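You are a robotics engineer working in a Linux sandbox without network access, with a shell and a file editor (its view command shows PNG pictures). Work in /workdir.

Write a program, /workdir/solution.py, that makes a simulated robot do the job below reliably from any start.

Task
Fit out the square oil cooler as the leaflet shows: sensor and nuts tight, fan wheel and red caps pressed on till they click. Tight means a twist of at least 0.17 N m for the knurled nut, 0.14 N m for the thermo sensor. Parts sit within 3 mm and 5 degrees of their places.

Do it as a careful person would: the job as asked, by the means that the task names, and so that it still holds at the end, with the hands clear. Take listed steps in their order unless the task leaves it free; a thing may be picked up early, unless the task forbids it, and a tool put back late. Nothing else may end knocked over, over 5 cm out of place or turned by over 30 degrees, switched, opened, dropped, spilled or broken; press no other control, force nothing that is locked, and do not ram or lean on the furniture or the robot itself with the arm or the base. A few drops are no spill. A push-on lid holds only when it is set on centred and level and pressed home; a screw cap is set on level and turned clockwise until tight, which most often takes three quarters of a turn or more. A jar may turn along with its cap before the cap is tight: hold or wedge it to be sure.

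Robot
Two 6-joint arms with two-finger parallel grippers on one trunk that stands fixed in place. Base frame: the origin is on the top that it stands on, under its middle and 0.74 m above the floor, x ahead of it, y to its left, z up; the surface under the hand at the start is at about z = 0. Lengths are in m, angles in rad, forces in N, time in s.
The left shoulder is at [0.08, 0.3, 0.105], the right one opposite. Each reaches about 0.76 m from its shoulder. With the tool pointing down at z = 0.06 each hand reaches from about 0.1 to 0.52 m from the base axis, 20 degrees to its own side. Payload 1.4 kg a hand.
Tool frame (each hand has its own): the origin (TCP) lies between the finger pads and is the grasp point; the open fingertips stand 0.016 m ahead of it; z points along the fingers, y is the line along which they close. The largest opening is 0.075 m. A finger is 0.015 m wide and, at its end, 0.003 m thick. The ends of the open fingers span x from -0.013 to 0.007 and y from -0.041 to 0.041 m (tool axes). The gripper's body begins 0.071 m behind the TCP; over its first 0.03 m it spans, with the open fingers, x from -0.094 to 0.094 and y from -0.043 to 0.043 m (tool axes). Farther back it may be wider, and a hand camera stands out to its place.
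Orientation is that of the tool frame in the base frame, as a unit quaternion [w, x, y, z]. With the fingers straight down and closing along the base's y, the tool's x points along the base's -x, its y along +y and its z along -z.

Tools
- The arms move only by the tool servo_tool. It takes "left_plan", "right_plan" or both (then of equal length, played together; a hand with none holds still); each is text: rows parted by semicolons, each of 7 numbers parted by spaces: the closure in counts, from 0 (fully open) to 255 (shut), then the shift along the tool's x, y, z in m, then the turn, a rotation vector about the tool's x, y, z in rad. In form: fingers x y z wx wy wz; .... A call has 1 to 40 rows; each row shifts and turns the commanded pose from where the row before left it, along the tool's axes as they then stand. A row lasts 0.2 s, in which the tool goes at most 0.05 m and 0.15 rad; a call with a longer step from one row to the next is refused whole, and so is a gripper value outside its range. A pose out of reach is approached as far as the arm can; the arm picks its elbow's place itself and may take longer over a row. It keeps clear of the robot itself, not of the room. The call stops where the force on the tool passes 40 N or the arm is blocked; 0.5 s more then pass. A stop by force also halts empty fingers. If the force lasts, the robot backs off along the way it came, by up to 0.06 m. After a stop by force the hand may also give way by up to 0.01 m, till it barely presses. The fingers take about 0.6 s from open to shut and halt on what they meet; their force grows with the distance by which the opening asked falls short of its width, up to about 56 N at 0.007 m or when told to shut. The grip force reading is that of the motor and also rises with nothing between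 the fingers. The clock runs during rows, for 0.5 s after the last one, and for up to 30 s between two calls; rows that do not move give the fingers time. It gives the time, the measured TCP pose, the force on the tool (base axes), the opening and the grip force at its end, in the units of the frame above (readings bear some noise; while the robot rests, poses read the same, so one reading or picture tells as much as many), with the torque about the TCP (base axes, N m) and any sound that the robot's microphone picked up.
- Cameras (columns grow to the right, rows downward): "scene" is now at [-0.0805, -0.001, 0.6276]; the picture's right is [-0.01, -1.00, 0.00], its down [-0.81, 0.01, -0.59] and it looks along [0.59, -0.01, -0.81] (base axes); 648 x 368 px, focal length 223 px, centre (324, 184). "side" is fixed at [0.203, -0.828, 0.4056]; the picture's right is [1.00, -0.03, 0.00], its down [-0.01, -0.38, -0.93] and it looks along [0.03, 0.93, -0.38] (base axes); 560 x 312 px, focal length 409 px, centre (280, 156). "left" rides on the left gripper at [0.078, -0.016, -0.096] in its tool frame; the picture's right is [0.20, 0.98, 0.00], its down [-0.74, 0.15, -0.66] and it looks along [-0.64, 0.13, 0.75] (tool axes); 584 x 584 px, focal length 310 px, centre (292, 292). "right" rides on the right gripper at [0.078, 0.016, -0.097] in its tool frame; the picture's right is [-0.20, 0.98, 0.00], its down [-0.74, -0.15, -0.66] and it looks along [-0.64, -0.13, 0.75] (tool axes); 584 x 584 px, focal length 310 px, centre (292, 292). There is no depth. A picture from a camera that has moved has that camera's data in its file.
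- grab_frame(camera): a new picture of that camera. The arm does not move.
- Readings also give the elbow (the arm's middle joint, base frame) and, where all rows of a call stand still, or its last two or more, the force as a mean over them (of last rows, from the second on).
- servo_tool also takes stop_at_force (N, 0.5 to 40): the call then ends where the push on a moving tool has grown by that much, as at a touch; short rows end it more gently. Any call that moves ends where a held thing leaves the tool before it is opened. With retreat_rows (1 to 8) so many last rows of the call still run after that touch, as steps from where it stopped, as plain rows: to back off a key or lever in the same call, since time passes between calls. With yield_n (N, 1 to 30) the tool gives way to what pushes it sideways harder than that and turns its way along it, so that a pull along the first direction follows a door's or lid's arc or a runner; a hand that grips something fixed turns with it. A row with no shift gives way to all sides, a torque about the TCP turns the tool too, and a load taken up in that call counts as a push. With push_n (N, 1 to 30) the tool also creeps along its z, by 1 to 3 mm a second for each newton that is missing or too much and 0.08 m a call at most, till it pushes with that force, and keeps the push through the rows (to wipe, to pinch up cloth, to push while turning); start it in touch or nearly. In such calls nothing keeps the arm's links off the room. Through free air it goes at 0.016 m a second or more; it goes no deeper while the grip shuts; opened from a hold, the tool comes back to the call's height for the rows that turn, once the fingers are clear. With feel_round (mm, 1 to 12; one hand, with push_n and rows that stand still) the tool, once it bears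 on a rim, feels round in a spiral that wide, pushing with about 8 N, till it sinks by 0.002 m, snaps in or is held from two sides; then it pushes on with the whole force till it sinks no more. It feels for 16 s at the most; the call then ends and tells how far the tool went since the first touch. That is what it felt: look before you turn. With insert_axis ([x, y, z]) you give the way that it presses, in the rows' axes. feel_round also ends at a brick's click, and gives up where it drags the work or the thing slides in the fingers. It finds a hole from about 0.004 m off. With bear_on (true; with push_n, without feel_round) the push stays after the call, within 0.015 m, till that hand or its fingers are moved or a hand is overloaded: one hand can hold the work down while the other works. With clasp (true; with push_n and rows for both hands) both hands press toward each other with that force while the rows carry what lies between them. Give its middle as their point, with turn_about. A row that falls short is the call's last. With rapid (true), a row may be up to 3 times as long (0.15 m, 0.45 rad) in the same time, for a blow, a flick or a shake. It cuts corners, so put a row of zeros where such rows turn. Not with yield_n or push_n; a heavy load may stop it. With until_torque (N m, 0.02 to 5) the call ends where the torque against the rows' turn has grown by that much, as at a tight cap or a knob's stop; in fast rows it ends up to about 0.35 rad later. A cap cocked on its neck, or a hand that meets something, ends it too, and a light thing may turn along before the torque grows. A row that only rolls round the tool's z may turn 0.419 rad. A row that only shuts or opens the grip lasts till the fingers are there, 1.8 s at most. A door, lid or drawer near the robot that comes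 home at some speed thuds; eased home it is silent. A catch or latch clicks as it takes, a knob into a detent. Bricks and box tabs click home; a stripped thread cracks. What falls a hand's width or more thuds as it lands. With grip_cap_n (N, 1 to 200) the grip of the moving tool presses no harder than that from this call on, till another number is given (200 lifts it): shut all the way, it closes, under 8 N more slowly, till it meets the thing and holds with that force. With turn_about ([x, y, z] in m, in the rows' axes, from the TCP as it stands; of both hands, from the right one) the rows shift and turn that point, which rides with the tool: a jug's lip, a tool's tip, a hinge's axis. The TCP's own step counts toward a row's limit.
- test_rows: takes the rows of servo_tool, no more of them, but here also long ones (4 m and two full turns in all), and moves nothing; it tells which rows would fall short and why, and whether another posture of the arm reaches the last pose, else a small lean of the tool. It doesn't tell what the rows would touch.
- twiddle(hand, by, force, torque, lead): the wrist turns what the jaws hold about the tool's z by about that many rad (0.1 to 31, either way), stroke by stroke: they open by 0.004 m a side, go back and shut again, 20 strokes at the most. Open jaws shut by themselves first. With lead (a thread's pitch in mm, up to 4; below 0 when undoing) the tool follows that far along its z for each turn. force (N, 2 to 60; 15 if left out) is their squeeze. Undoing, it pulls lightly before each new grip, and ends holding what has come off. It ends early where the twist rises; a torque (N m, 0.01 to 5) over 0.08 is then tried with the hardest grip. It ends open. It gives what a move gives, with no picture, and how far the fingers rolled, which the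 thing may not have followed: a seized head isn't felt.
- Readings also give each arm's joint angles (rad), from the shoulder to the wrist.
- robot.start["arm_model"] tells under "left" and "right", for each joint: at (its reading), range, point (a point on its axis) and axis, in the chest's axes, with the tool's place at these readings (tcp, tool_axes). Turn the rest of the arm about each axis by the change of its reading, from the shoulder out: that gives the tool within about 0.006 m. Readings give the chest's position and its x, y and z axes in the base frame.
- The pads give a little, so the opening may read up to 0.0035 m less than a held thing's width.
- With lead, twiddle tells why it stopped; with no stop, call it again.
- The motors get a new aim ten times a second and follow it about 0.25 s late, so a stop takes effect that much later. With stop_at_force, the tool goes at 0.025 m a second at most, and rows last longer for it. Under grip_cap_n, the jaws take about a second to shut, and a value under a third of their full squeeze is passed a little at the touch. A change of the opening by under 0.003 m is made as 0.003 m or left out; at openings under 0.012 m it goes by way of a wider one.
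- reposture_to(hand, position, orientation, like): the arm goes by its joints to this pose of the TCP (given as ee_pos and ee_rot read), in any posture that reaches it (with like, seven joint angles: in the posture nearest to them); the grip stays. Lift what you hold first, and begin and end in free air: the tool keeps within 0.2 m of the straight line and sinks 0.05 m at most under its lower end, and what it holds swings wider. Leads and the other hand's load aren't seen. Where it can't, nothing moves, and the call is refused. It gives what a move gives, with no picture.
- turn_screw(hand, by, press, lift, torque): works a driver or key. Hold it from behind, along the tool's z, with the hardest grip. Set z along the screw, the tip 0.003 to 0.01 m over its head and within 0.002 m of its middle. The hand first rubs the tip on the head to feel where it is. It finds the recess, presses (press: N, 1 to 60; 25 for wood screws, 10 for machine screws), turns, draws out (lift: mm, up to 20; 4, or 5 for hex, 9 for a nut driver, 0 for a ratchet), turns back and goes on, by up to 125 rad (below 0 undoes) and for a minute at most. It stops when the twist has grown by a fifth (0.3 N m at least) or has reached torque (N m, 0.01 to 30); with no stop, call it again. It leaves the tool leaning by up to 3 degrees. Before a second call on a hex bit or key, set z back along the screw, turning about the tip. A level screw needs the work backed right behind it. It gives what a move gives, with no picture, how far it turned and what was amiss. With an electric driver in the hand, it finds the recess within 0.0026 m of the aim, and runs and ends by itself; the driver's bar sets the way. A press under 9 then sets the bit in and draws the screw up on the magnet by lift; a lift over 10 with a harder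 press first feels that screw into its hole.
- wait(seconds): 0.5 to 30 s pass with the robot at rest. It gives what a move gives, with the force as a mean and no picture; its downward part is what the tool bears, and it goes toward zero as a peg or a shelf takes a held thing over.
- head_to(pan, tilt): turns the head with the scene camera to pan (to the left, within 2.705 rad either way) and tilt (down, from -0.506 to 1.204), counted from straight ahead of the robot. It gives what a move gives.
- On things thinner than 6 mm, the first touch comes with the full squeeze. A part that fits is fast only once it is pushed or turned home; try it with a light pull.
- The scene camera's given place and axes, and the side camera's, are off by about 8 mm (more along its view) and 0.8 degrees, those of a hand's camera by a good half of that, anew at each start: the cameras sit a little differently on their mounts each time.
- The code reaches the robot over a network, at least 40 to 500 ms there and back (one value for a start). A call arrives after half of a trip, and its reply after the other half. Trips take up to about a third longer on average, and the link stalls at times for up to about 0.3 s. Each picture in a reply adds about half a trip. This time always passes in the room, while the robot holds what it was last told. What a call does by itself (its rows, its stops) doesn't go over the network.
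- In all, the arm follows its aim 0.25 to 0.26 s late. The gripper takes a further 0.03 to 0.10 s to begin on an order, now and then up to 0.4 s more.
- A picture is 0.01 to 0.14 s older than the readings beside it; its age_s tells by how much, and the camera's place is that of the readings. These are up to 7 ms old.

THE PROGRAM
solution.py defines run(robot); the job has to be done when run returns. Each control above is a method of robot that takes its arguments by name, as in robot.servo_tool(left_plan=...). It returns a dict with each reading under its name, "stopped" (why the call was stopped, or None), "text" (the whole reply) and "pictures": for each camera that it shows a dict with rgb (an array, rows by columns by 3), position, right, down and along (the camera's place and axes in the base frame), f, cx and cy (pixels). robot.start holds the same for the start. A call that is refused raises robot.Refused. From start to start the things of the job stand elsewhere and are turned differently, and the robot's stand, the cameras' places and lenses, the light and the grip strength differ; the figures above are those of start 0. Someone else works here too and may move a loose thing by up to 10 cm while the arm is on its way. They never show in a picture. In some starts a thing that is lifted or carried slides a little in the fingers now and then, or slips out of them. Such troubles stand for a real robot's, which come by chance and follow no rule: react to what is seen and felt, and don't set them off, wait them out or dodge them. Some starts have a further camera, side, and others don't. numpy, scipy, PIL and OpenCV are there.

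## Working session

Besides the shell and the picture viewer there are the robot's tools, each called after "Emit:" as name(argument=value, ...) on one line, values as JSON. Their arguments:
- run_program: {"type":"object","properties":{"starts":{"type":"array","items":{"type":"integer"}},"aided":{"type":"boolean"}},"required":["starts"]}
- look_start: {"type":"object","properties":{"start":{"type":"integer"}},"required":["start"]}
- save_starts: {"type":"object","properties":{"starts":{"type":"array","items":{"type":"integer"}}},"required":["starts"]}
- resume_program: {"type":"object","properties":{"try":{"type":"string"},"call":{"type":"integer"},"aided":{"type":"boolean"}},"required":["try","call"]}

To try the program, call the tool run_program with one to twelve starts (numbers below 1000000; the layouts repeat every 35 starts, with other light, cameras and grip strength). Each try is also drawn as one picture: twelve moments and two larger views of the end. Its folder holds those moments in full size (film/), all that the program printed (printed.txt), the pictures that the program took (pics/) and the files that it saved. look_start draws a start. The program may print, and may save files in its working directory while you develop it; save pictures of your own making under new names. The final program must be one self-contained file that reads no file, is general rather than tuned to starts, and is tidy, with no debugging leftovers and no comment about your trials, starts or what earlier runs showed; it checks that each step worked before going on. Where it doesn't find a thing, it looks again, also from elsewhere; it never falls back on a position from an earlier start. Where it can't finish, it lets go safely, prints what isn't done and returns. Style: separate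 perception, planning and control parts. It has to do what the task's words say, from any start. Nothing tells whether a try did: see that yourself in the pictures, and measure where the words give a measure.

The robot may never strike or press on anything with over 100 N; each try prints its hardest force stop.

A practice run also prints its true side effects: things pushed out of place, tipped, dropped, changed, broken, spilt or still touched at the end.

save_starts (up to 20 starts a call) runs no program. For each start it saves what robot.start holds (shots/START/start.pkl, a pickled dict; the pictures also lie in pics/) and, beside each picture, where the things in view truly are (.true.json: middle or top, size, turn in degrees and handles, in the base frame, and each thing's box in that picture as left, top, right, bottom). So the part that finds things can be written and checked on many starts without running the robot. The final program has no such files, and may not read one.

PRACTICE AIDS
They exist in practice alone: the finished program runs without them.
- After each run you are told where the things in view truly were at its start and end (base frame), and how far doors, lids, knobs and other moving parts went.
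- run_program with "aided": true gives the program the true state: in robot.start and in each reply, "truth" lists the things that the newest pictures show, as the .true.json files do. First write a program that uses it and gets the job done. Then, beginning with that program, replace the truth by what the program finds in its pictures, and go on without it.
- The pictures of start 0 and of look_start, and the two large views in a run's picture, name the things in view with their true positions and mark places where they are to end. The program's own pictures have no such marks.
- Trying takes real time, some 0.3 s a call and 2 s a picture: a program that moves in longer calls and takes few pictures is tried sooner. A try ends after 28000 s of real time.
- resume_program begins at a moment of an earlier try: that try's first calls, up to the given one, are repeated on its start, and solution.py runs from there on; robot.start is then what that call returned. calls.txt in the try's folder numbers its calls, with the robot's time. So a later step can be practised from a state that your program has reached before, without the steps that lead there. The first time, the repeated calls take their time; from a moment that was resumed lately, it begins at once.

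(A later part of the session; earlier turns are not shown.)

```bash
cd /workdir && cat dev2.py dev3.py solution.py lg.sh ctx.sh ed.py lib.py
```

```text
"""development harness: logging robot wrapper, truth seeding"""
import sys,pickle,re,os,time,json,glob
sys.path.insert(0,'/workdir')
import lib
from lib import *
NAMES={'square oil cooler':COOLER,**{k.name:k for k in PARTS+CLUTTER}}
class Log:
    def __init__(s,robot):
        s.robot=robot;s.start=robot.start;s.f=open('out.txt','w');s.n=0;s.views=[];s.scene=None;s.truth=robot.start.get('truth');s.t0=time.time();s.arms={};s.last=robot.start;s.calls=[]
    def say(s,*a): print(*a,file=s.f,flush=True)
    def __getattr__(s,name):
        def call(**k):
            r=getattr(s.robot,name)(**k);s.n+=1
            if r.get('truth'): s.truth=r['truth']
            s.calls.append((s.n,name,k,{a:b for a,b in r.items() if a not in('pictures','truth')},{h:a.aim for h,a in s.arms.items()}))
            if name=='grab_frame' and 'heard' in r['text']: s.say('HEARD',r['text'])
            if name=='grab_frame': s.say(f'#{s.n} pic {k["camera"]} view',len(s.views));s.pic=r['pictures'][k['camera']];s.reply={a:b for a,b in {**getattr(s,'last'),**r}.items() if a not in('pictures','truth')};return r
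            s.last=r;h=k.get('hand') or ('right' if 'right_plan' in k else 'left')
            known=('time','left_','right_','chest','head','left joints','right joints','stops so')
            extra=[l for l in r['text'].split('\n') if not l.startswith(known)]
            o={a:(round(b,3) if isinstance(b,float) else b) for a,b in k.items() if not a.endswith('plan') and a!='hand'}
            s.say(f'#{s.n} t{r["time"]:.0f}',h[0],name[:5],k.get(h+'_plan','').count(';')+1,o or '','p',np.round(np.array(r[h+'_ee_pos'])*1e3,1),'F',r[h+'_wrist_force'],r[h+'_ft_torque'],'w',round(r[h+'_width']*1e3,1),r[h+'_grip_force'],extra or '')
            return r
        return call
    def save(s): pickle.dump(s.calls,open('calls.pkl','wb'));pickle.dump(s.start,open('start.pkl','wb'));pickle.dump(s.views,open('views.pkl','wb'));print('calls',s.n,'views',len(s.views),'real s',round(time.time()-s.t0))
def fmt(T):
    return '(%.1f %.1f %.1f | tilt %.1f %.1f yaw %.1f)'%(*T[:3,3]/MM,T[0,2]/DEG,T[1,2]/DEG,yaw_of(T)/DEG)
def true_of(log,thing,place=None):
    place=thing.place if place is None else place
    c=[t for t in log.truth or [] if NAMES.get(t['name']) is thing.kind]
    if not c: return None
    return min(c,key=lambda t:norm(np.array(t['centre'])-place))
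def tfmt(t): return t and 'true %s z%s tilt %s yaw %s'%(np.array(t['centre'][:2])*1e3,np.array(t['foot_top_z'])*1e3,t['tilt'],t['yaw'])
def hook(log,M=lib):
    if not hasattr(M,'_orig'): M._orig=(M.Scene.look,M.View.match,M.View.locate)
    look,match,locate=M._orig
    def look2(self,name):
        v=look(self,name)
        v.rec=dict(reply=log.reply,n=log.n,name=name,pic=log.pic,cam=v.camera.frame(),fits=[],truth=log.truth,hands={h:(H.posture,H.width,H.frame()) for h,H in self.hands.items()},things=[(t.kind.name,t.frame()) for t in self.things if t.known]);log.views.append(v.rec);return v
    def match2(self,thing,*a,**k):
        g=thing.frame(self.camera);d=thing.doubt(self.camera);f=match(self,thing,*a,**k);self.last=f
        if hasattr(self,'rec'): self.rec['fits'].append(dict(kind=thing.kind.name,guess=g,cov=d,frame=f.frame,support=f.support,share=f.share,held=isinstance(thing.parent,M.Hand),tool=inverse(self.camera.local),others=[(t.kind.name,t.frame(self.camera)) for t in self.scene.things if t.known and t is not thing]))
        return f
    def locate2(self,thing,*a,**k):
        self.last=None;g=thing.frame(self.camera);ok=locate(self,thing,*a,**k);f=self.last
        if f is not None and f.share>0: log.say('    %s %s sup %.2f share %.2f sur %.1f d%s'%(thing.kind.name,'ok' if ok else 'NO',f.support,f.share,f.surprise,np.round(to_twist(inverse(g)@thing.frame(self.camera))[:3]/MM,1)),fmt(thing.frame()),tfmt(true_of(log,thing)) or '')
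        if hasattr(self,'rec'): self.rec['cam']=self.camera.frame()
        return ok
    M.Scene.look,M.View.match,M.View.locate=look2,match2,locate2
def start_no(): return int(re.search(r'start(\d+)',os.getcwd()).group(1))
YL=dict(enumerate(np.array([55,55,65,75,55,65,60,75,65,75,65,65,65,70,60,65,55,65,55,75,55,55,60,65,55,65,95,70,75,75,75,60,60,65,65])/100))
def seed(scene,s):
    T={}
    for f in glob.glob(f'/workdir/shots/{s%35}/pics/*.true.json'):
        for t in json.load(open(f))['things']: T[(t['name'],tuple(t['centre']))]=t
    for t in T.values():
        k=NAMES.get(t['name'])
        if k: [x for x in scene.all(k) if not x.known][0].put(scene.base,upright(*t['centre'][:2],0,(t['yaw']+13*(k is WHEEL))*DEG),flat_spread(1*MM,1*DEG if k.folds else 1e-4))
    y=YL.get(s%35,.55)
    scene.all(BENCH)[0].put(scene.base,upright(-.05*(s%35 in(14,27)),y),flat_spread(0,0))
    for l,(x,dy) in zip(scene.all(LEAFLET),json.load(open('/workdir/leaf.json'))[str(s%35)]): l.put(scene.base,upright(x,y+dy),flat_spread(0,0))
def begin(robot,seeded=True):
    log=Log(robot);hook(log);scene=Scene(log);arms={h:Arm(log,scene,h) for h in BASES}
    if seeded: seed(scene,start_no())
    for h,H in scene.hands.items(): log.say('calib',h,scene.calibrate(H,Picture(robot.start['pictures'][h])))
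    return log,scene,arms
"""runs the program (src/*.py) with logging"""
from dev2 import *
import builtins
def logged(robot,M=lib,patch=None):
    log=Log(robot);log.Refused=robot.Refused;hook(log,M)
    def wrap_(cls,name,desc):
        f=getattr(cls,name)
        def g(self,*a,**k):
            log.say(name.upper(),desc(self,*a,**k));return f(self,*a,**k)
        setattr(cls,name,g)
    J=M.Job;ini=J.__init__
    def init(self,r): ini(self,r);log.arms={a.side:a for a in self.arms.values()};log.job=self
    J.__init__=init
    wrap_(J,'take',lambda s,t,seat:t.kind.name+' '+fmt(t.frame())+' real %d cpu %d'%(time.time()-log.t0,time.process_time()))
    wrap_(J,'search',lambda s,ts,*a:[t.kind.name for t in ts if not t.known][:3])
    wrap_(J,'release',lambda s,arm,seat:fmt(seat.offset(arm.load)))
    wrap_(J,'press',lambda s,seat:seat.kind.name)
    pl=M.MovePlanner.plan
    def plan(self,*a,**k):
        t=time.process_time();m=pl(self,*a,**k);log.say('PLAN',m.hand.side,'score %.2f lean %.0f'%(m.score,180-tilt_of(m.grip)/DEG),'seat' if m.seat.entry else 'RELAY',np.round(m.seat.place*1e3),'cpu %.1f'%(time.process_time()-t));return m
    M.MovePlanner.plan=plan
    ps=M.plan_swing
    def ps2(*a):
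        w=ps(*a);log.say('SWING',w.hand.side,'lean %.0f arc %.0f'%(w.lean/DEG,(w.first-w.last)/DEG));return w
    M.plan_swing=ps2
    gl=M.Arm.glide
    def glide(self,*a,**k):
        r=gl(self,*a,**k);log.say('   lag',np.round(self.lag()*1e3,1));return r
    M.Arm.glide=glide
    ds=M.Finder.discover
    def discover(self,*a,**k):
        b=set(self.scene.known());r=ds(self,*a,**k)
        for t in self.scene.known():
            if t not in b: log.say('    FOUND',t.kind.name,fmt(t.frame()),tfmt(true_of(log,t)))
        return r
    M.Finder.discover=discover
    def pr(*a): log.say('PRINT',*a);builtins.print(*a)
    M.print=pr
    if patch: patch(M,log)
    try: M.run(log)
    finally: log.save()
import sys; sys.path.insert(0,'/workdir')
import dev3
def patch(M,log):
    t=M.Job.tighten
    def tighten(self,seat):
        if seat.kind is M.NUT and seat is not self.seats[-4]: seat.done=True
        else: t(self,seat)
    M.Job.tighten=tighten
def run(robot): dev3.logged(robot,patch=patch)
#!/bin/bash
# lg.sh run from to  : compact log
sed -n "/$2/,/${3:-ZZZZ}/p" runs/$1/out.txt | sed -E 's/; the commanded.*//; s/ +/ /g; s/ servo//; s/, /,/g; s/\[ /[/g; s/\| tilt/t/; s/ yaw [-0-9.]+$//; s/.until_torque.:/T/; s/,.rapid.: True//; s/.grip_cap_n.:/G/; s/\((left|right) hand\)//; s/pic (l|r)[a-z]+ view/view/; s/ sup / /; s/share //' | sed -z 's/\n lag/ lag/g; s/\(view [0-9]*\)\n/\1/g' | cut -c1-${W:-170}
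#!/bin/bash
# ctx.sh run pattern nth before [after] : compact log round the nth match
n=$(grep -n "$2" runs/$1/out.txt | sed -n "${3}p" | cut -d: -f1)
sed -n "$((n-$4)),$((n+${5:-0}))p" runs/$1/out.txt | grep -vE "${X:-^    (oil cooler|fan shroud|fan motor|fan guard) (ok|NO)}" | sed -E 's/; the commanded.*//; s/ +/ /g; s/ servo//; s/, /,/g; s/\[ /[/g; s/\| tilt/t/; s/ yaw [-0-9.]+$//; s/.until_torque.:/T/; s/,.rapid.: True//; s/.grip_cap_n.:/G/; s/\((left|right) hand\)//; s/pic (l|r)[a-z]+ view/view/; s/ sup / /; s/share //; s/\] \[[-0-9.,]+\] w/] w/; s/ t[0-9]+ / /' | sed -z 's/\n lag/ lag/g; s/\(view [0-9]*\)\n/\1/g' | cut -c1-${W:-170}
def sub(f,a,b,n=1):
    s=open(f).read();assert a in s,(f,a);open(f,'w').write(s.replace(a,b) if n==0 else s.replace(a,b,n))
import glob,pickle,sys,os
exec(compile(''.join(open(f).read() for f in sorted(glob.glob('/workdir/src/*.py'))),'/workdir/all.py','exec'))
open('/workdir/all.py','w').write(''.join(open(f).read() for f in sorted(glob.glob('/workdir/src/*.py'))))
from mont import mont
np.set_printoptions(precision=2,suppress=True,linewidth=190)
def draw(pic,items,scale=2,gamma=.75,crop=None):
    im=((pic.rgb[...,::-1]/255.)**gamma*255).astype('u1')
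    im=cv2.resize(im,None,fx=scale,fy=scale,interpolation=cv2.INTER_CUBIC)
    for k,it in enumerate(items):
        o=Outline(pic,*it)
        for p in o.pixels: cv2.circle(im,tuple(int(v) for v in np.round(((p+.5)*scale-.5)*8)),7,[(0,255,0),(255,0,255),(255,255,0),(0,0,255)][k%4],-1,cv2.LINE_AA,3)
    if crop is not None:
        x,y,r=[int(v*scale) for v in crop];im=np.pad(im,((r,r),(r,r),(0,0)))[max(y,0):y+2*r,max(x,0):x+2*r]
    return im
def fit_dims(make,d,views,free,widths=(2.5,1.5,1.0,.8,.8),sig=3.,verbose=True):
    """views: dicts with pic, guess, cov, covers, (twist); make(d,view)->solids ; d in mm"""
    d=dict(d);d0=dict(d)
    for w in widths:
        H=np.eye(len(free))/sig**2;g=np.array([d0[k]-d[k] for k in free])/sig**2
        for v in views:
            S=make(d,v)
            f=settle_outline(v['pic'],S,v['guess'],v['cov'],v['covers'],v.get('twist',np.zeros(6)),(w,));v['fit']=f
            tw=v['twist']=to_twist(inverse(v['guess'])@f.frame)
            o=Outline(v['pic'],S,f.frame,v['covers'])
            if len(o)<8: continue
            off,wt=o.edges(int(2.5*w+2));b=wt*np.exp(-.5*(off/w)**2);tot=b.sum(1);want=(b*off).sum(1)/(tot+1e-9);tr=tot/(tot+.25)
            v['res']=(o.stroke,b.max(1),want)
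            tr=tr/(.3*w*w*(1+np.bincount(o.stroke,tr)[o.stroke]/8))
            eye=inverse(f.frame)[:3,3];Jd=[]
            for k in free:
                for eps in(1e-3,-1e-3):
                    P=np.vstack([s[0] for so in make({**d,k:d[k]+eps},v) for s in so.strokes(eye)])
                    if len(P)==len(o.shown):break
                Jd.append(((v['pic'].project(apply(f.frame,P[o.shown]))-o.pixels)*o.inward).sum(1)/eps)
            Jd=np.array(Jd).T;Jp=o.slope;K=np.linalg.inv(v['cov'])
            A=(Jp.T*tr)@Jp+K;B=(Jp.T*tr)@Jd;gp=(Jp.T*tr)@want-K@tw
            H+=(Jd.T*tr)@Jd-B.T@np.linalg.solve(A,B);g+=(Jd.T*tr)@want-B.T@np.linalg.solve(A,gp)
        for k,s in zip(free,np.linalg.solve(H,g)): d[k]+=s
        if verbose: print(w,'support',round(np.mean([v['fit'].support for v in views]),3))
    print(', '.join(f'{k}={d[k]:.2f}' for k in free));print(np.sqrt(np.diag(np.linalg.inv(H))))
    st,b,wn=[np.concatenate([v['res'][i] for v in views if 'res' in v]) for i in range(3)]
    print(' '.join(f'{i}:{b[st==i].mean():.2f}/{(b*wn)[st==i].sum()/(b[st==i].sum()+1e-9):.1f}' for i in np.unique(st)))
    return d
def V(*a): return np.array(a,float)*MM

def joint_twists(side, angles):
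    return np.array([adjoint(frame)[:, 3 + axis] for frame, axis in zip(link_frames(side, angles), AXES)]).T
```

```bash
cd /workdir && cat show.py held.py estat.py ptest.py dims5.py mont.py; ls runs | tail -30; ls runs/019_start6; ls
```

```text
"""show.py run view[,view..] [scale] [radius]: outlines as believed after the view"""
from dev2 import *
K={k.name:k for k in KINDS}
V_=pickle.load(open(f'runs/{sys.argv[1]}/views.pkl','rb'));ims=[]
sc=float(sys.argv[3]) if len(sys.argv)>3 else 1.5
for i in map(int,sys.argv[2].split(',')):
    v=V_[i];pic=Picture(v['pic']);best={}
    for f in v['fits']:
        if f['share']>0.03 and (f['kind'] not in best or f['support']>best[f['kind']]['support']): best[f['kind']]=f
    items=[(K[f['kind']].solids,f['frame'],[(K[n].solids,T) for n,T in f['others']]+[(gripper_blocks(v['hands'][v['name']][1]),f['tool'])]) for f in best.values()] if not os.environ.get('RAW') else []
    ims.append(draw(pic,items,sc,crop=(300,300,float(sys.argv[4])) if len(sys.argv)>4 else None))
mont(ims,int(os.environ.get('C',2)),rot=True)
"""held.py run:view ... : crops of the held part, guess green, fits magenta/cyan"""
from dev2 import *
K={k.name:k for k in KINDS};ims=[]
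for a in sys.argv[1:]:
    r,i=a.split(':');v=pickle.load(open(f'runs/{r}/views.pkl','rb'))[int(i)];pic=Picture(v['pic'])
    F=[f for f in v['fits'] if f['held']];k=K[F[0]['kind']];print(a,[round(f['support'],2) for f in F])
    c=pic.project(apply(F[0]['guess'],UP*k.height/2));cov=[(gripper_blocks(v['hands'][v['name']][1]),F[0]['tool'])]
    ims+=[draw(pic,[],3.5,crop=(*c,55)),draw(pic,[(k.solids,f['frame'],cov) for f in F],3.5,crop=(*c,55))]
mont(ims,4,rot=True)
import re,sys,glob,numpy as np,collections
R=collections.defaultdict(list)
for f in sorted(glob.glob(f'runs/{sys.argv[1]}*/out.txt')):
    s=re.search(r'start(\d+)',f).group(1);cur=None;last={}
    for l in open(f):
        m=re.match(r'    (\w+ \w+) (ok|NO) .*\((\S+) (\S+) (\S+) \|.*true \[ *(\S+) +(\S+) *\] z\[ *(\S+)',l)
        if m:
            v=np.array(m.groups()[2:],float);last[m[1]]=v[:3]-v[3:]
            if cur and m[1]==kind and 'oil cooler' in last: cur['e'].append(last[kind]-last['oil cooler'])
        if l.startswith('TAKE'): kind=' '.join(l.split()[1:3]);cur=None
        m=re.match(r'PLAN (\w+) score \S+ lean (\d+) seat',l)
        if m and not prev.startswith('TAKE'): cur=dict(s=s,lean=int(m[2]),e=[],wig=0,end='?');R[kind].append(cur)
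        if cur and re.search(r'servo 17  p',l) and cur['e']: cur['wig']+=1
        if cur and l.startswith(('RELEASE','PRINT')): cur['end']=l[0];cur=None
        prev=l
for k,v in R.items():
    print(k,len(v),'|',' '.join('%s%d°%s%s%s'%('s'+c['s']+':' if c['wig'] or c['end']!='R' else '',c['lean'],'%.0f'%np.hypot(*c['e'][1][:2]) if len(c['e'])>1 else '','w'*c['wig'],'' if c['end']=='R' else '!') for c in sorted(v,key=lambda c:c['lean'])))
"""plans the whole job on every layout, kinematically"""
import os;os.environ['OMP_NUM_THREADS']=os.environ['OPENBLAS_NUM_THREADS']='1'
from dev2 import *
from multiprocessing import Pool
class R: pass
def make(s):
    r=R();r.start=pickle.load(open(f'shots/{s}/start.pkl','rb'));sc=Scene(r);seed(sc,s)
    for h in sc.hands.values(): h.posture=PARKED.copy();h.unsettle(0)
    return sc
def go(sc,h,T,w):
    q=h.posture_for(T);h.width=w;way=Space(sc,h,w).route(h.posture,q);h.posture=q;h.unsettle(0);return len(way)
def one(s):
    sc=make(s);out=[];t0=time.time()
    for seat in leaflet_seats(sc):
        loose=[t for t in sc.all(seat.kind) if t.parent is sc.base and t.known]
        if not loose: out.append('?');continue
        t=min(loose,key=lambda t:stretch(sc,t));txt=seat.kind.name.split()[1][:2];hold=HOLDS[t.kind]
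        try:
            for _ in range(4):
                p=MovePlanner(sc,t,seat);m=p.plan();txt+='%s%d'%(m.hand.side[0].upper(),m.score*10);h=m.hand
                go(sc,h,drawn_back(t.frame()@m.grip,p.clear+HOVER,SLOPES[p.taking_ease(h,(t.frame()@m.grip)[None]).argmax()]),hold.opening)
                t.put(h,inverse(m.grip),flat_spread(0,0));m=MovePlanner(sc,t,seat).plan()
                go(sc,h,raised(m.seat.frame(m.turn),m.seat.entry+HOVER)@m.grip,hold.width)
                t.put(m.seat.host,pose(m.seat.place)@turned(2,m.turn),flat_spread(0,0))
                if m.seat is seat: break
            else: txt+=' LOOP'
            seat.thing=t
            if t.kind in PITCHES: w=plan_swing(sc,seat);txt+='/%d'%((w.first-w.last)/DEG/10+.5)
        except Setback as e:
            txt+=' FAIL(%s %s)'%(str(e)[:16],np.round(t.place[:2],2));t.put(seat.host,pose(seat.place),flat_spread(0,0))
            for h in sc.hands.values(): h.posture=PARKED.copy()
        out.append(txt)
    return '%d %.0fs '%(s,time.time()-t0)+' '.join(x for x in out if re.search(r'[LR][0-2]|FAIL|LOOP|/\d$|\?',x))
if __name__=='__main__':
    for l in Pool(2).imap(one,eval(sys.argv[1]) if sys.argv[1:] else range(35)): print(l)
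from dev2 import *
KN={k.name:k for k in PARTS+FIXTURES}
def gather(kind,pat='runs/008*/views.pkl',share=.6,dist=.24,held=False):
    out=[]
    for f in sorted(glob.glob(pat)):
        for r in pickle.load(open(f,'rb')):
            for t in r['fits']:
                if t['kind']==kind.name and t['share']>share and norm(t['guess'][:3,3])<dist and t['held']==held and r['name']!='scene':
                    cov=[(gripper_blocks(r['hands'][r['name']][1]),t['tool'])]+[(KN[k].solids,F) for k,F in t['others'] if KN[k] in PARTS and norm(F[:3,3])<norm(t['guess'][:3,3])+KN[k].radius]
                    out.append(dict(pic=Picture(r['pic']),guess=t['guess'],cov=t['cov']*1.5+spread(*[1*MM]*3,.3*DEG,.3*DEG,3*DEG),covers=cov,src=(f,r['n'])))
    return out
def go(kind,make,d,fixed=(),views=None,**k):
    views=views or gather(kind,**k)
    for it in range(2):
        for v in views:
            v['fit']=fit_outline(v['pic'],make(d),v['guess'],v['cov'],v['covers']);v['twist']=to_twist(inverse(v['guess'])@v['fit'].frame)
        import io,contextlib
        with contextlib.redirect_stdout(io.StringIO() if it==0 else sys.stdout):
            d=fit_dims(make,d,views,[k for k in d if k not in fixed],(4,3,2,1.5,1,.8,.8)[2*it:],verbose=False)
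    print(kind.name,np.array([v['fit'].support for v in views]))
    views.sort(key=lambda v:norm(v['guess'][:3,3]));out=[]
    for v in views[:2]:
        c=apply(v['fit'].frame,UP*kind.height/2);r=np.hypot(kind.radius,kind.height/2)*1.15*v['pic'].focal/c[2]
        out.append(cv2.resize(draw(v['pic'],[(make(d),v['fit'].frame,v['covers'])],210/r,.6,(*v['pic'].project(c),r)),(420,420))[::-1,::-1])
    return out
def guard(d,v=None):
    out=[tube(d['r'],d['z0'],d['z1'],t=0,s=-1,f=-1)]
    out+=[tube(d[k]+d['w'],d['z'],d['z'],d[k]-d['w'],gap=5,t=0,h=0) for k in'abcde']
    for corner in CORNERS:
        spoke=upright(yaw=np.arctan2(corner[1],corner[0]))
        out+=[tube(d['er'],0,d['ez'],d['eb'],corner,t=0,h=0,f=0),Rod(*apply(spoke,mm((17,0,d['sz']),(94,0,d['sz']))),d['sr']*MM)]
    return out
def wheel(d,v=None):
    out=[tube(d['r'],d['z0'],d['z1'],t=0,s=0,f=0),tube(d['r'],0,14)]
    blade=np.array([[d[k+c] for c in'xyz'] for k in'abcde'])
    for turn in turned(2,np.arange(7)*2*np.pi/7):
        corners=apply(turn,blade);out+=chain(corners)+[Block(mm(*corners,*(corners-UP)))]
    return out
def motor(d,v=None): return [tube(24,d['z0'],d['z1'],t=0,s=0,f=0),tube(24,d['b0'],d['b1'],t=1,f=-1),tube(d['r'],d['z1'],d['z2'],s=0,t=0)]
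def sensor(d,v=None):
    foot,top=([apply(turn,(0,d['h'],z)) for turn in turned(2,np.arange(6)*np.pi/3)] for z in(d['z0'],d['z1']))
    out=chain(foot,0,2,True)+chain(top,0,2,True)+[Block(mm(*foot,*top))]+[l for e in zip(foot,top) for l in chain(e,0,2)]
    return out+[tube(d['r'],d['z1'],d['z2'],t=0,s=-1,f=-1),tube(d['s'],0,d['z0'],s=0,f=0)]
def cap(d,v=None): return [tube(d['r'],d['z0'],d['z1'],t=0,s=0,f=0)]
def spacer(d,v=None): return [tube(d['r'],d['z0'],d['z1'],d['b'],t=0,h=0,s=-1,f=-1)]
def nut(d,v=None): return [tube(d['r'],d['z0'],d['z1'],d['b'],t=0,h=-1,s=0,f=0),tube(d['s'],0,d['z0'],s=0,f=0)]
if __name__=='__main__':
    I=go(MOTOR,motor,dict(z0=0,z1=27,b0=14,b1=21,r=4,z2=39.5))
    I+=go(CAP,cap,dict(r=13,z0=0,z1=15.7))
    I+=go(SPACER,spacer,dict(r=10,z0=0,z1=12,b=3.6))
    I+=go(NUT,nut,dict(r=12,z0=6,z1=15.7,b=3,s=7))
    I+=go(SENSOR,sensor,dict(h=13.3,z0=8,z1=20,z2=28,r=8.5,s=6.5))
    I+=go(GUARD,guard,dict(r=15,z0=0,z1=17,z=1,w=.8,a=25,b=35,c=45,d=55,e=65,er=7.5,ez=2,eb=3.8,sz=1.3,sr=1.3))
    I+=go(WHEEL,wheel,dict(r=17,z0=14,z1=24,**{k+c:v for k,p in zip('abcde',[(18,-6,1),(59.6,-18.8,1),(62.5,0,7),(59.6,18.8,14),(18,4,14)]) for c,v in zip('xyz',p)}))
    mont(I,4)
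import sys,cv2,numpy as np
def mont(files,cols=3,scale=1.0,rot=False,crop=None,out='v/a.png',label=True):
    ims=[]
    for f in files:
        im=cv2.imread(f) if isinstance(f,str) else f
        if crop: im=im[crop[1]:crop[3],crop[0]:crop[2]]
        if rot: im=im[::-1,::-1]
        im=cv2.resize(np.ascontiguousarray(im),None,fx=scale,fy=scale,interpolation=cv2.INTER_CUBIC if scale>=1 else cv2.INTER_AREA)
        if label and isinstance(f,str): cv2.putText(im,f.split('/')[-1][:-4],(2,12),0,.45,(0,255,255),1)
        ims.append(im)
    h=max(i.shape[0] for i in ims);w=max(i.shape[1] for i in ims)
    ims=[np.pad(i,((0,h-i.shape[0]),(0,w-i.shape[1]),(0,0))) for i in ims]
    cols=min(cols,len(ims))
    while len(ims)%cols: ims.append(np.zeros_like(ims[0]))
    cv2.imwrite(out,np.vstack([np.hstack(ims[i:i+cols]) for i in range(0,len(ims),cols)]))
if __name__=='__main__':
    import argparse
    p=argparse.ArgumentParser();p.add_argument('f',nargs='+');p.add_argument('-c',type=int,default=3);p.add_argument('-s',type=float,default=1);p.add_argument('-r',action='store_true');p.add_argument('-k');p.add_argument('-o',default='v/a.png')
    a=p.parse_args();mont(a.f,a.c,a.s,a.r,[int(v) for v in a.k.split(',')] if a.k else None,a.o)
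015_start0
015_start1
015_start14
015_start16
015_start2
015_start26
015_start27
015_start3
015_start4
015_start5
015_start6
015_start7
016_start0
016_start1
016_start3
016_start6
017_start0
018_start0
019_start0
019_start1
019_start11
019_start12
019_start14
019_start19
019_start27
019_start29
019_start6
019_start7
019_start8
019_start9
calls.pkl
calls.txt
film
film.png
out.txt
pics
printed.txt
solution.py
start.pkl
views.pkl
__pycache__
all.py
ba0.pkl
ba0.py
cfit.py
col0.py
ctx.sh
dev.py
dev2.py
dev3.py
dims1.pkl
dims1.py
dims2.pkl
dims2.py
dims3.pkl
dims3.py
dims4.py
dims5.py
ed.py
estat.py
exp.py
fake.py
fing0.py
fing1.py
fmiss.py
fstat.pkl
fstat.py
ftest.py
grip0.py
held.py
kfit.py
kfit2.py
kfit3.py
kfit4.py
kin.py
lay.py
leaf.json
lg.sh
lib.py
mont.py
p1.py
pics
plot.py
plotlay.py
ptest.py
room0.py
room1.py
room2.py
runs
shots
show.py
solution.py
src
src_016
start0
t1.py
t2.py
v
```

View /workdir/start0/pics/000_scene.png

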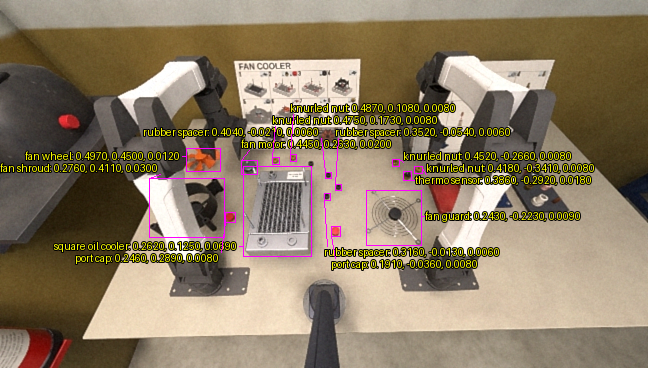

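```bash
cd /workdir && python3 estat.py 019; grep -n "PRINT\|RELEASE\|PLAN\|TAKE" runs/019_start6/out.txt | tail -50 | cut -c1-170
```

```text
thermo sensor 13 | 0°1 0°1 0°1 0°1 s0:5°0w 5°0 5°1 20°1 30°0 45°2 47°1 s29:51°1wwwwwwwww! s29:51°1wwwwwwwww!
port cap 22 | 0°1 0°0 0°0 0°2 0°1 0°2 0°2 0°1 0°0 0°0 0°0 0°1 0°0 5°1 5°1 5°2 9°1 10°0 10°2 s1:15°1w 20°2 20°1
rubber spacer 46 | 10°2 10°2 10°0 10°0 10°2 10°1 10°1 s11:10°1w 10°1 s14:10°1w 10°1 s14:10°1w 10°1 10°2 10°1 10°1 15°1 15°2 15°1 15°1 15°3 15°1 15°1 15°2 15°1 15°1 s27:20°2w s7:20°2w s11:25°1www s12:25°1w s19:25°2wwww 25°1 25°1 25°0 25°1 30°1 30°2 s12:30°2wwwwwww s14:30°3w s19:30°3www 30°3 45°15 s14:45°10w 45°2 45°0 45°12
fan shroud 9 | 15°1 15°0 15°0 20°1 20°1 20°1 20°1 20°1 25°2
fan motor 9 | s0:5°1w 5°1 5°1 5°1 5°0 5°1 5°1 5°1 10°2
fan wheel 10 | 5°1 5°1 10°1 15°0 15°1 15°2 20°0 s12:30°0w 49°1 s7:55°!
fan guard 9 | 5°1 10°1 15°0 15°1 15°0 15°1 20°2 20°1 25°1
knurled nut 43 | 10°1 10°1 10°2 10°1 10°1 10°1 10°11 s27:10°3wwwwww s27:10°3wwwwwwwww! s27:10°2wwwwwww 10°1 10°1 10°1 15°1 15°1 15°1 15°2 15°1 20°2 20°1 20°1 20°2 20°2 20°1 s27:20°! 20°1 25°0 25°1 30°0 s19:30°3ww s1:35°2www s6:35°2ww s6:35°0wwwwwww s0:40°1w s7:40°1ww 45°2 s6:45°3wwwwwwwww! s12:47°2wwwww s27:47°4www s6:47°5w s11:49°2w s27:49°4w s8:49°5w
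526:RELEASE (-1.8 0.5 0.2 | tilt 0.1 -0.0 yaw 70.5)
531:TAKE fan motor (210.3 500.9 -0.0 | tilt -0.0 0.0 yaw 70.5) real 797 cpu 41
532:PLAN left score 0.66 lean 5 seat [0. 0. 4.] cpu 0.7
546:PLAN left score 0.65 lean 5 seat [0. 0. 4.] cpu 0.0
568:RELEASE (-0.1 0.4 -0.4 | tilt -0.0 -0.1 yaw 60.0)
575:TAKE fan wheel (491.7 494.7 0.0 | tilt -0.0 0.0 yaw -4.9) real 858 cpu 45
576:PLAN left score 0.94 lean 10 seat [ 0.  0. 28.] cpu 0.5
590:PLAN left score 0.97 lean 10 seat [ 0.  0. 28.] cpu 0.0
614:RELEASE (-0.2 0.5 1.7 | tilt -0.1 -0.1 yaw -40.1)
642:TAKE fan guard (238.5 -176.8 0.0 | tilt -0.0 0.0 yaw 6.5) real 977 cpu 51
643:PLAN left score 0.63 lean 20 seat [  0.   0. 117.] cpu 0.7
651:PRINT Trying again: the fan guard is not where it was.
657:TAKE fan guard (237.3 -176.4 0.0 | tilt -0.0 0.0 yaw 6.7) real 997 cpu 54
658:PLAN left score 0.63 lean 20 seat [  0.   0. 117.] cpu 0.8
672:PLAN left score 0.69 lean 20 seat [  0.   0. 117.] cpu 0.0
696:RELEASE (0.7 0.2 0.9 | tilt -0.0 0.0 yaw 89.7)
704:TAKE knurled nut (472.6 -129.8 0.0 | tilt -0.0 0.0 yaw 0.1) real 1066 cpu 60
705:PLAN left score 0.53 lean 35 seat [-72. -72. 121.] cpu 0.4
723:PLAN left score 0.68 lean 35 seat [-72. -72. 121.] cpu 0.0
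763:RELEASE (2.4 3.9 7.4 | tilt -0.4 -0.8 yaw 90.5)
771:PRINT Trying again: the knurled nut is not home.
776:TAKE knurled nut (213.1 187.2 134.1 | tilt 1.6 3.4 yaw 7.3) real 1238 cpu 65
777:PLAN left score 0.79 lean 15 seat [-72. -72. 121.] cpu 0.3
781:PRINT Trying again: the knurled nut is not where it was.
784:TAKE knurled nut (483.6 -173.3 0.0 | tilt 0.0 0.0 yaw 0.2) real 1245 cpu 66
785:PLAN right score 0.52 lean 35 seat [-72. -72. 121.] cpu 0.4
800:PLAN right score 0.70 lean 35 seat [-72. -72. 121.] cpu 0.0
931:RELEASE (1.8 -1.1 6.2 | tilt -0.3 0.4 yaw 140.0)
992:TAKE knurled nut (417.5 -281.7 -0.0 | tilt -0.0 -0.0 yaw 0.1) real 2211 cpu 79
993:PLAN right score 0.77 lean 15 seat [ 72. -72. 121.] cpu 0.4
1010:PLAN right score 0.81 lean 15 seat [ 72. -72. 121.] cpu 0.0
1034:RELEASE (0.8 -0.1 6.1 | tilt 0.1 -0.2 yaw 149.5)
1043:TAKE knurled nut (613.8 -180.0 0.0 | tilt 0.0 0.0 yaw -0.0) real 2279 cpu 83
1044:PLAN right score 0.41 lean 45 seat [-72.  72. 121.] cpu 0.1
1058:PLAN right score 0.61 lean 45 seat [-72.  72. 121.] cpu 0.0
1193:PRINT Trying again: the knurled nut does not go on.
1197:PLAN right score 0.59 lean 47 seat [-72.  72. 121.] cpu 0.0
1235:RELEASE (-3.4 1.4 16.5 | tilt 1.1 -0.6 yaw 130.1)
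1242:PRINT Trying again: the knurled nut is not home.
1288:TAKE knurled nut (526.5 191.5 -0.0 | tilt -0.0 0.0 yaw 0.0) real 2816 cpu 100
1289:PLAN left score 0.50 lean 25 seat [-72.  72. 121.] cpu 0.4
1294:PRINT Trying again: the knurled nut is not where it was.
1318:TAKE knurled nut (526.2 193.8 0.0 | tilt -0.0 0.0 yaw -0.0) real 2868 cpu 106
1319:PLAN left score 0.51 lean 25 seat [-72.  72. 121.] cpu 0.4
1324:PRINT Trying again: the knurled nut is not where it was.
1341:TAKE knurled nut (527.6 193.5 -0.0 | tilt -0.0 -0.0 yaw -0.0) real 2899 cpu 109
1342:PLAN left score 0.49 lean 25 seat [-72.  72. 121.] cpu 0.4
1347:PRINT Trying again: the knurled nut is not where it was.
1350:PRINT Giving up: the knurled nut is not where it was.
1352:PRINT Not done: knurled nut, knurled nut.
```

```bash
cd /workdir && X=zzzz ./ctx.sh 019_start6 "RELEASE (2.4 3.9" 1 42 20
```

```text
#331 l 1 {G 25} p [470.9 -121.2 25.3] F [-2.0,2.1,0.4] w 22.9 22.9 
#332 l 4 p [469.5 -118.9 45.8] F [-1.7,1.1,-2.1] w 22.9 23.3 
PLAN left score 0.68 lean 35 seat [-72. -72. 121.] cpu 0.0
#333 l 19 p [205.1 193.8 182.6] F [-0.1,-1.8,1.4] w 22.9 23.2 
#334 view 76 oil cooler ok 0.51 0.31 sur 0.7 d[0.3 0.5 -0.3] (289.2 123.7 -0.0 t -0.0 -0.0 yaw -83.4) true [289. 125.] z[0. 138.] tilt 0
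 fan shroud ok 0.47 0.58 sur 2.5 d[-0.2 -0.2 0.1] (290.0 122.7 57.7 t 0.0 0.1 yaw -83.5) true [290. 125.] z[57. 117.] tilt 0
 fan motor NO 0.63 0.03 sur 1.1 d[0. 0. 0.] (290.9 122.4 61.7 t 0.2 0.1 yaw -23.5) true [290. 125.] z[61. 101.] tilt 0
 fan guard ok 0.49 0.70 sur 3.7 d[0.1 -0.1 -1.1] (289.4 123.3 116.3 t 0.2 0.0 yaw 6.0) true [290. 125.] z[117. 134.] tilt 0
 knurled nut ok 0.63 0.82 sur 0.9 d[-0.8 0.4 -0.1] (207.4 187.0 161.5 t -0.3 0.3 yaw 6.2) true [209. 189.] z[160. 177.] tilt 1
#335 l 3 p [206.3 194.5 169.5] F [0.7,-0.4,0.8] w 22.9 22.2  lag [-0.8 1. 0.3]
#336 l 3 p [206.1 193.8 165. ] F [0.7,-0.5,2.6] w 22.9 22.5  lag [-0.9 0.3 0.7]
#337 view 77 oil cooler ok 0.49 0.32 sur 1.4 d[0.8 0.1 0.2] (289.1 123.4 -0.0 t -0.0 -0.0 yaw -83.4) true [289. 125.] z[0. 138.] tilt 0
 fan shroud ok 0.42 0.62 sur 3.3 d[0.1 -0.8 -0.4] (289.3 122.3 57.7 t 0.1 0.0 yaw -83.4) true [290. 125.] z[57. 117.] tilt 0
 fan guard ok 0.48 0.60 sur 1.9 d[-0.3 -0. 0.1] (289.1 123.2 116.3 t 0.2 -0.0 yaw 6.3) true [290. 125.] z[117. 134.] tilt 0
 knurled nut ok 0.68 0.81 sur 0.2 d[0. 0. 0.1] (208.4 187.8 143.8 t 0.5 0.1 yaw 6.4) true [210. 189.] z[142. 159.] tilt 1
#338 l 3 p [205.7 192.3 161.3] F [1.0,-0.3,1.0] w 22.9 22.6  lag [-0.9 0. 0.1]
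#339 l 7 p [206.5 192. 158.2] F [-0.8,0.8,5.2] w 22.9 22.5  lag [-0. -0.3 5.4]
#340 l 17 p [207.1 190.8 156.2] F [-1.0,0.3,2.5] w 22.9 23.3 
#341 l 3 p [207.8 191.4 166.3] F [-2.2,-0.3,-3.3] w 22.9 23.0  lag [1.3 -1.1 -3. ]
#342 l 3 p [207.2 194. 167.4] F [-0.4,-1.8,2.2] w 22.9 22.7  lag [0.1 0.4 3. ]
#343 view 78 oil cooler ok 0.53 0.32 sur 1.2 d[-0.3 0.5 -0.4] (289.1 123.4 -0.0 t -0.0 -0.0 yaw -83.3) true [289. 125.] z[0. 138.] tilt 0
 fan shroud ok 0.45 0.63 sur 2.5 d[-0.2 -0.1 -0. ] (289.2 122.6 57.7 t 0.1 0.0 yaw -83.6) true [290. 125.] z[57. 117.] tilt 0
 fan guard ok 0.48 0.60 sur 1.7 d[-0.2 -0.5 -0.3] (289.0 122.8 116.3 t 0.2 -0.1 yaw 6.3) true [290. 125.] z[117. 134.] tilt 0
 knurled nut ok 0.57 0.88 sur 3.2 d[-9.1 4.2 2.9] (200.0 190.7 149.3 t 6.9 -2.7 yaw 8.5) true [210. 190.] z[143. 164.] tilt 8
#344 l 12 p [213.8 191.4 158.3] F [1.5,0.7,1.0] w 22.9 23.2  lag [-1.3 0.2 -0.2]
#345 l 6 p [216.1 189.9 153.4] F [-0.1,0.6,2.9] w 22.9 22.8  lag [1.1 -1.3 3.1]
#346 l 17 p [216.7 188.3 152.8] F [0.0,1.2,0.6] w 22.9 22.8 
#347 l 2 p [217.5 187.8 148.3] F [1.6,0.1,1.6] w 22.9 22.6  lag [3.2 -2.3 4.9]
#348 l 1 p [218.1 188.3 147.4] F [-1.8,-1.4,-3.2] w 22.9 22.9  lag [3.8 -1.8 -0.9]
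RELEASE (2.4 3.9 7.4 t -0.4 -0.8 yaw 90.5)
#349 l 1 p [217.1 188.9 147.3] F [-1.2,0.6,-2.3] w 33.9 0.2 
#350 l 3 p [214.9 189.7 167.5] F [-1.6,-0.2,-3.1] w 33.9 0.1 
#351 view 79 oil cooler ok 0.51 0.32 sur 1.6 d[-1.6 -0.6 -3.3] (289.2 123.1 -0.0 t -0.0 -0.0 yaw -83.2) true [289. 125.] z[0. 138.] tilt 0
 fan shroud ok 0.42 0.66 sur 2.5 d[0.2 -0.1 -0.1] (289.1 122.2 57.6 t 0.1 -0.0 yaw -83.6) true [290. 125.] z[57. 117.] tilt 0
 fan guard ok 0.47 0.78 sur 2.6 d[-0.3 0.5 0.2] (288.8 123.0 116.3 t 0.3 -0.2 yaw 6.4) true [290. 125.] z[117. 134.] tilt 0
 knurled nut ok 0.47 1.00 sur 2.8 d[4. 0.6 7.1] (213.1 187.2 134.1 t 1.6 3.4 yaw 7.3) true [255. 199.] z[44. 61.] tilt 178
PRINT Trying again: the knurled nut is not home.
#352 l 1 p [215. 189.6 167.7] F [-0.3,0.3,-2.1] w 37.1 0.0 
#353 l 1 p [216.2 189.1 177. ] F [-1.1,-0.7,-2.0] w 37.1 0.1  lag [1.1 -0.6 -0.6]
#354 r 1 p [282.7 -301.5 275.2] F [0.7,0.8,0.2] w 35.7 0.0 
TAKE knurled nut (213.1 187.2 134.1 t 1.6 3.4 yaw 7.3) real 1238 cpu 65
PLAN left score 0.79 lean 15 seat [-72. -72. 121.] cpu 0.3
#355 l 9 p [209.4 193.5 185.9] F [-1.1,-1.2,-2.1] w 40.0 0.1 
#356 view 80 knurled nut NO 0.34 1.00 sur 2.8 d[0. 0. 0.] (213.1 187.2 134.1 t 1.6 3.4 yaw 7.3) true [255. 199.] z[44. 61.] tilt 178
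PRINT Trying again: the knurled nut is not where it was.
#357 l 1 p [209.5 193.5 185.9] F [-1.4,-0.7,-2.2] w 40.0 0.0 
#358 r 1 p [282.7 -301.5 275.2] F [0.5,-0.4,-0.7] w 35.7 0.1 
```

```bash
cd /workdir && grep -n "PRINT\|RELEASE\|PLAN\|TAKE" runs/019_start27/out.txt | tail -42 | cut -c1-140
```

```text
872:TAKE knurled nut (557.7 -104.2 0.1 | tilt 0.0 -0.0 yaw -0.2) real 1860 cpu 78
873:PLAN left score 0.38 lean 47 seat [-72.  72. 121.] cpu 0.3
887:PLAN left score 0.55 lean 47 seat [-72.  72. 121.] cpu 0.0
940:RELEASE (-0.5 6.2 12.6 | tilt -0.2 -1.7 yaw 139.9)
948:PRINT Trying again: the knurled nut is not home.
953:TAKE knurled nut (344.3 310.0 151.0 | tilt -1.8 -3.2 yaw 49.3) real 2012 cpu 82
954:PLAN left score 0.80 lean 15 seat [-72.  72. 121.] cpu 0.3
958:PRINT Trying again: the knurled nut is not where it was.
968:TAKE knurled nut (447.9 353.2 -0.0 | tilt 0.0 -0.0 yaw 0.0) real 2029 cpu 85
969:PLAN left score 0.71 lean 20 seat [-72.  72. 121.] cpu 0.6
973:PRINT Trying again: the knurled nut is not where it was.
1012:PRINT Trying again: the knurled nut is not to be found.
1019:TAKE knurled nut (446.8 352.8 -0.0 | tilt 0.0 0.0 yaw 0.0) real 2148 cpu 97
1020:PLAN left score 0.72 lean 20 seat [-72.  72. 121.] cpu 0.6
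1034:PLAN left score 0.82 lean 20 seat [-72.  72. 121.] cpu 0.0
1036:PRINT Trying again: the knurled nut slipped out of the fingers.
1049:TAKE knurled nut (414.4 325.8 -0.0 | tilt 0.0 -0.0 yaw -0.0) real 2197 cpu 103
1050:PLAN left score 0.84 lean 10 seat [-72.  72. 121.] cpu 0.6
1064:PLAN left score 0.88 lean 10 seat [-72.  72. 121.] cpu 0.0
1090:RELEASE (0.2 5.5 5.5 | tilt -0.4 -1.9 yaw 120.1)
1099:PRINT Trying again: the knurled nut is not home.
1109:TAKE knurled nut (406.4 317.6 0.0 | tilt 0.0 -0.0 yaw -0.0) real 2300 cpu 108
1110:PLAN left score 0.83 lean 10 seat [-72.  72. 121.] cpu 0.6
1124:PLAN left score 0.89 lean 10 seat [-72.  72. 121.] cpu 0.0
1240:RELEASE (1.3 -2.2 5.6 | tilt -0.2 0.3 yaw 130.0)
1249:PRINT Trying again: the knurled nut is not home.
1252:TAKE knurled nut (343.0 313.6 118.0 | tilt 4.3 0.9 yaw 39.4) real 2572 cpu 116
1253:PLAN left score 0.76 lean 10 seat [-72.  72. 121.] cpu 0.3
1267:PLAN left score 0.89 lean 10 seat [-72.  72. 121.] cpu 0.0
1412:PRINT Trying again: the knurled nut does not go on.
1416:PLAN left score 0.88 lean 10 seat [-72.  72. 121.] cpu 0.0
1533:RELEASE (0.9 -1.5 4.1 | tilt -0.4 0.0 yaw 120.2)
1542:PRINT Trying again: the knurled nut is not home.
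1545:TAKE knurled nut (342.8 314.5 118.3 | tilt 4.6 0.1 yaw 29.7) real 3082 cpu 130
1546:PLAN left score 0.74 lean 15 seat [-72.  72. 121.] cpu 0.4
1560:PRINT Trying again: the knurled nut slipped out of the fingers.
1598:PRINT Trying again: the knurled nut is not to be found.
1625:TAKE knurled nut (328.0 461.4 0.0 | tilt -0.0 -0.0 yaw -0.1) real 3266 cpu 149
1626:PLAN left score 0.87 lean 10 seat [-72.  72. 121.] cpu 0.7
1630:PRINT Trying again: the knurled nut is not where it was.
1633:PRINT Giving up: the knurled nut is not where it was.
1635:PRINT Not done: knurled nut, knurled nut.
```

```bash
cd /workdir && RAW=1 python3 show.py 019_start6 77,78 2.4 150
```

```text
(no output)
```

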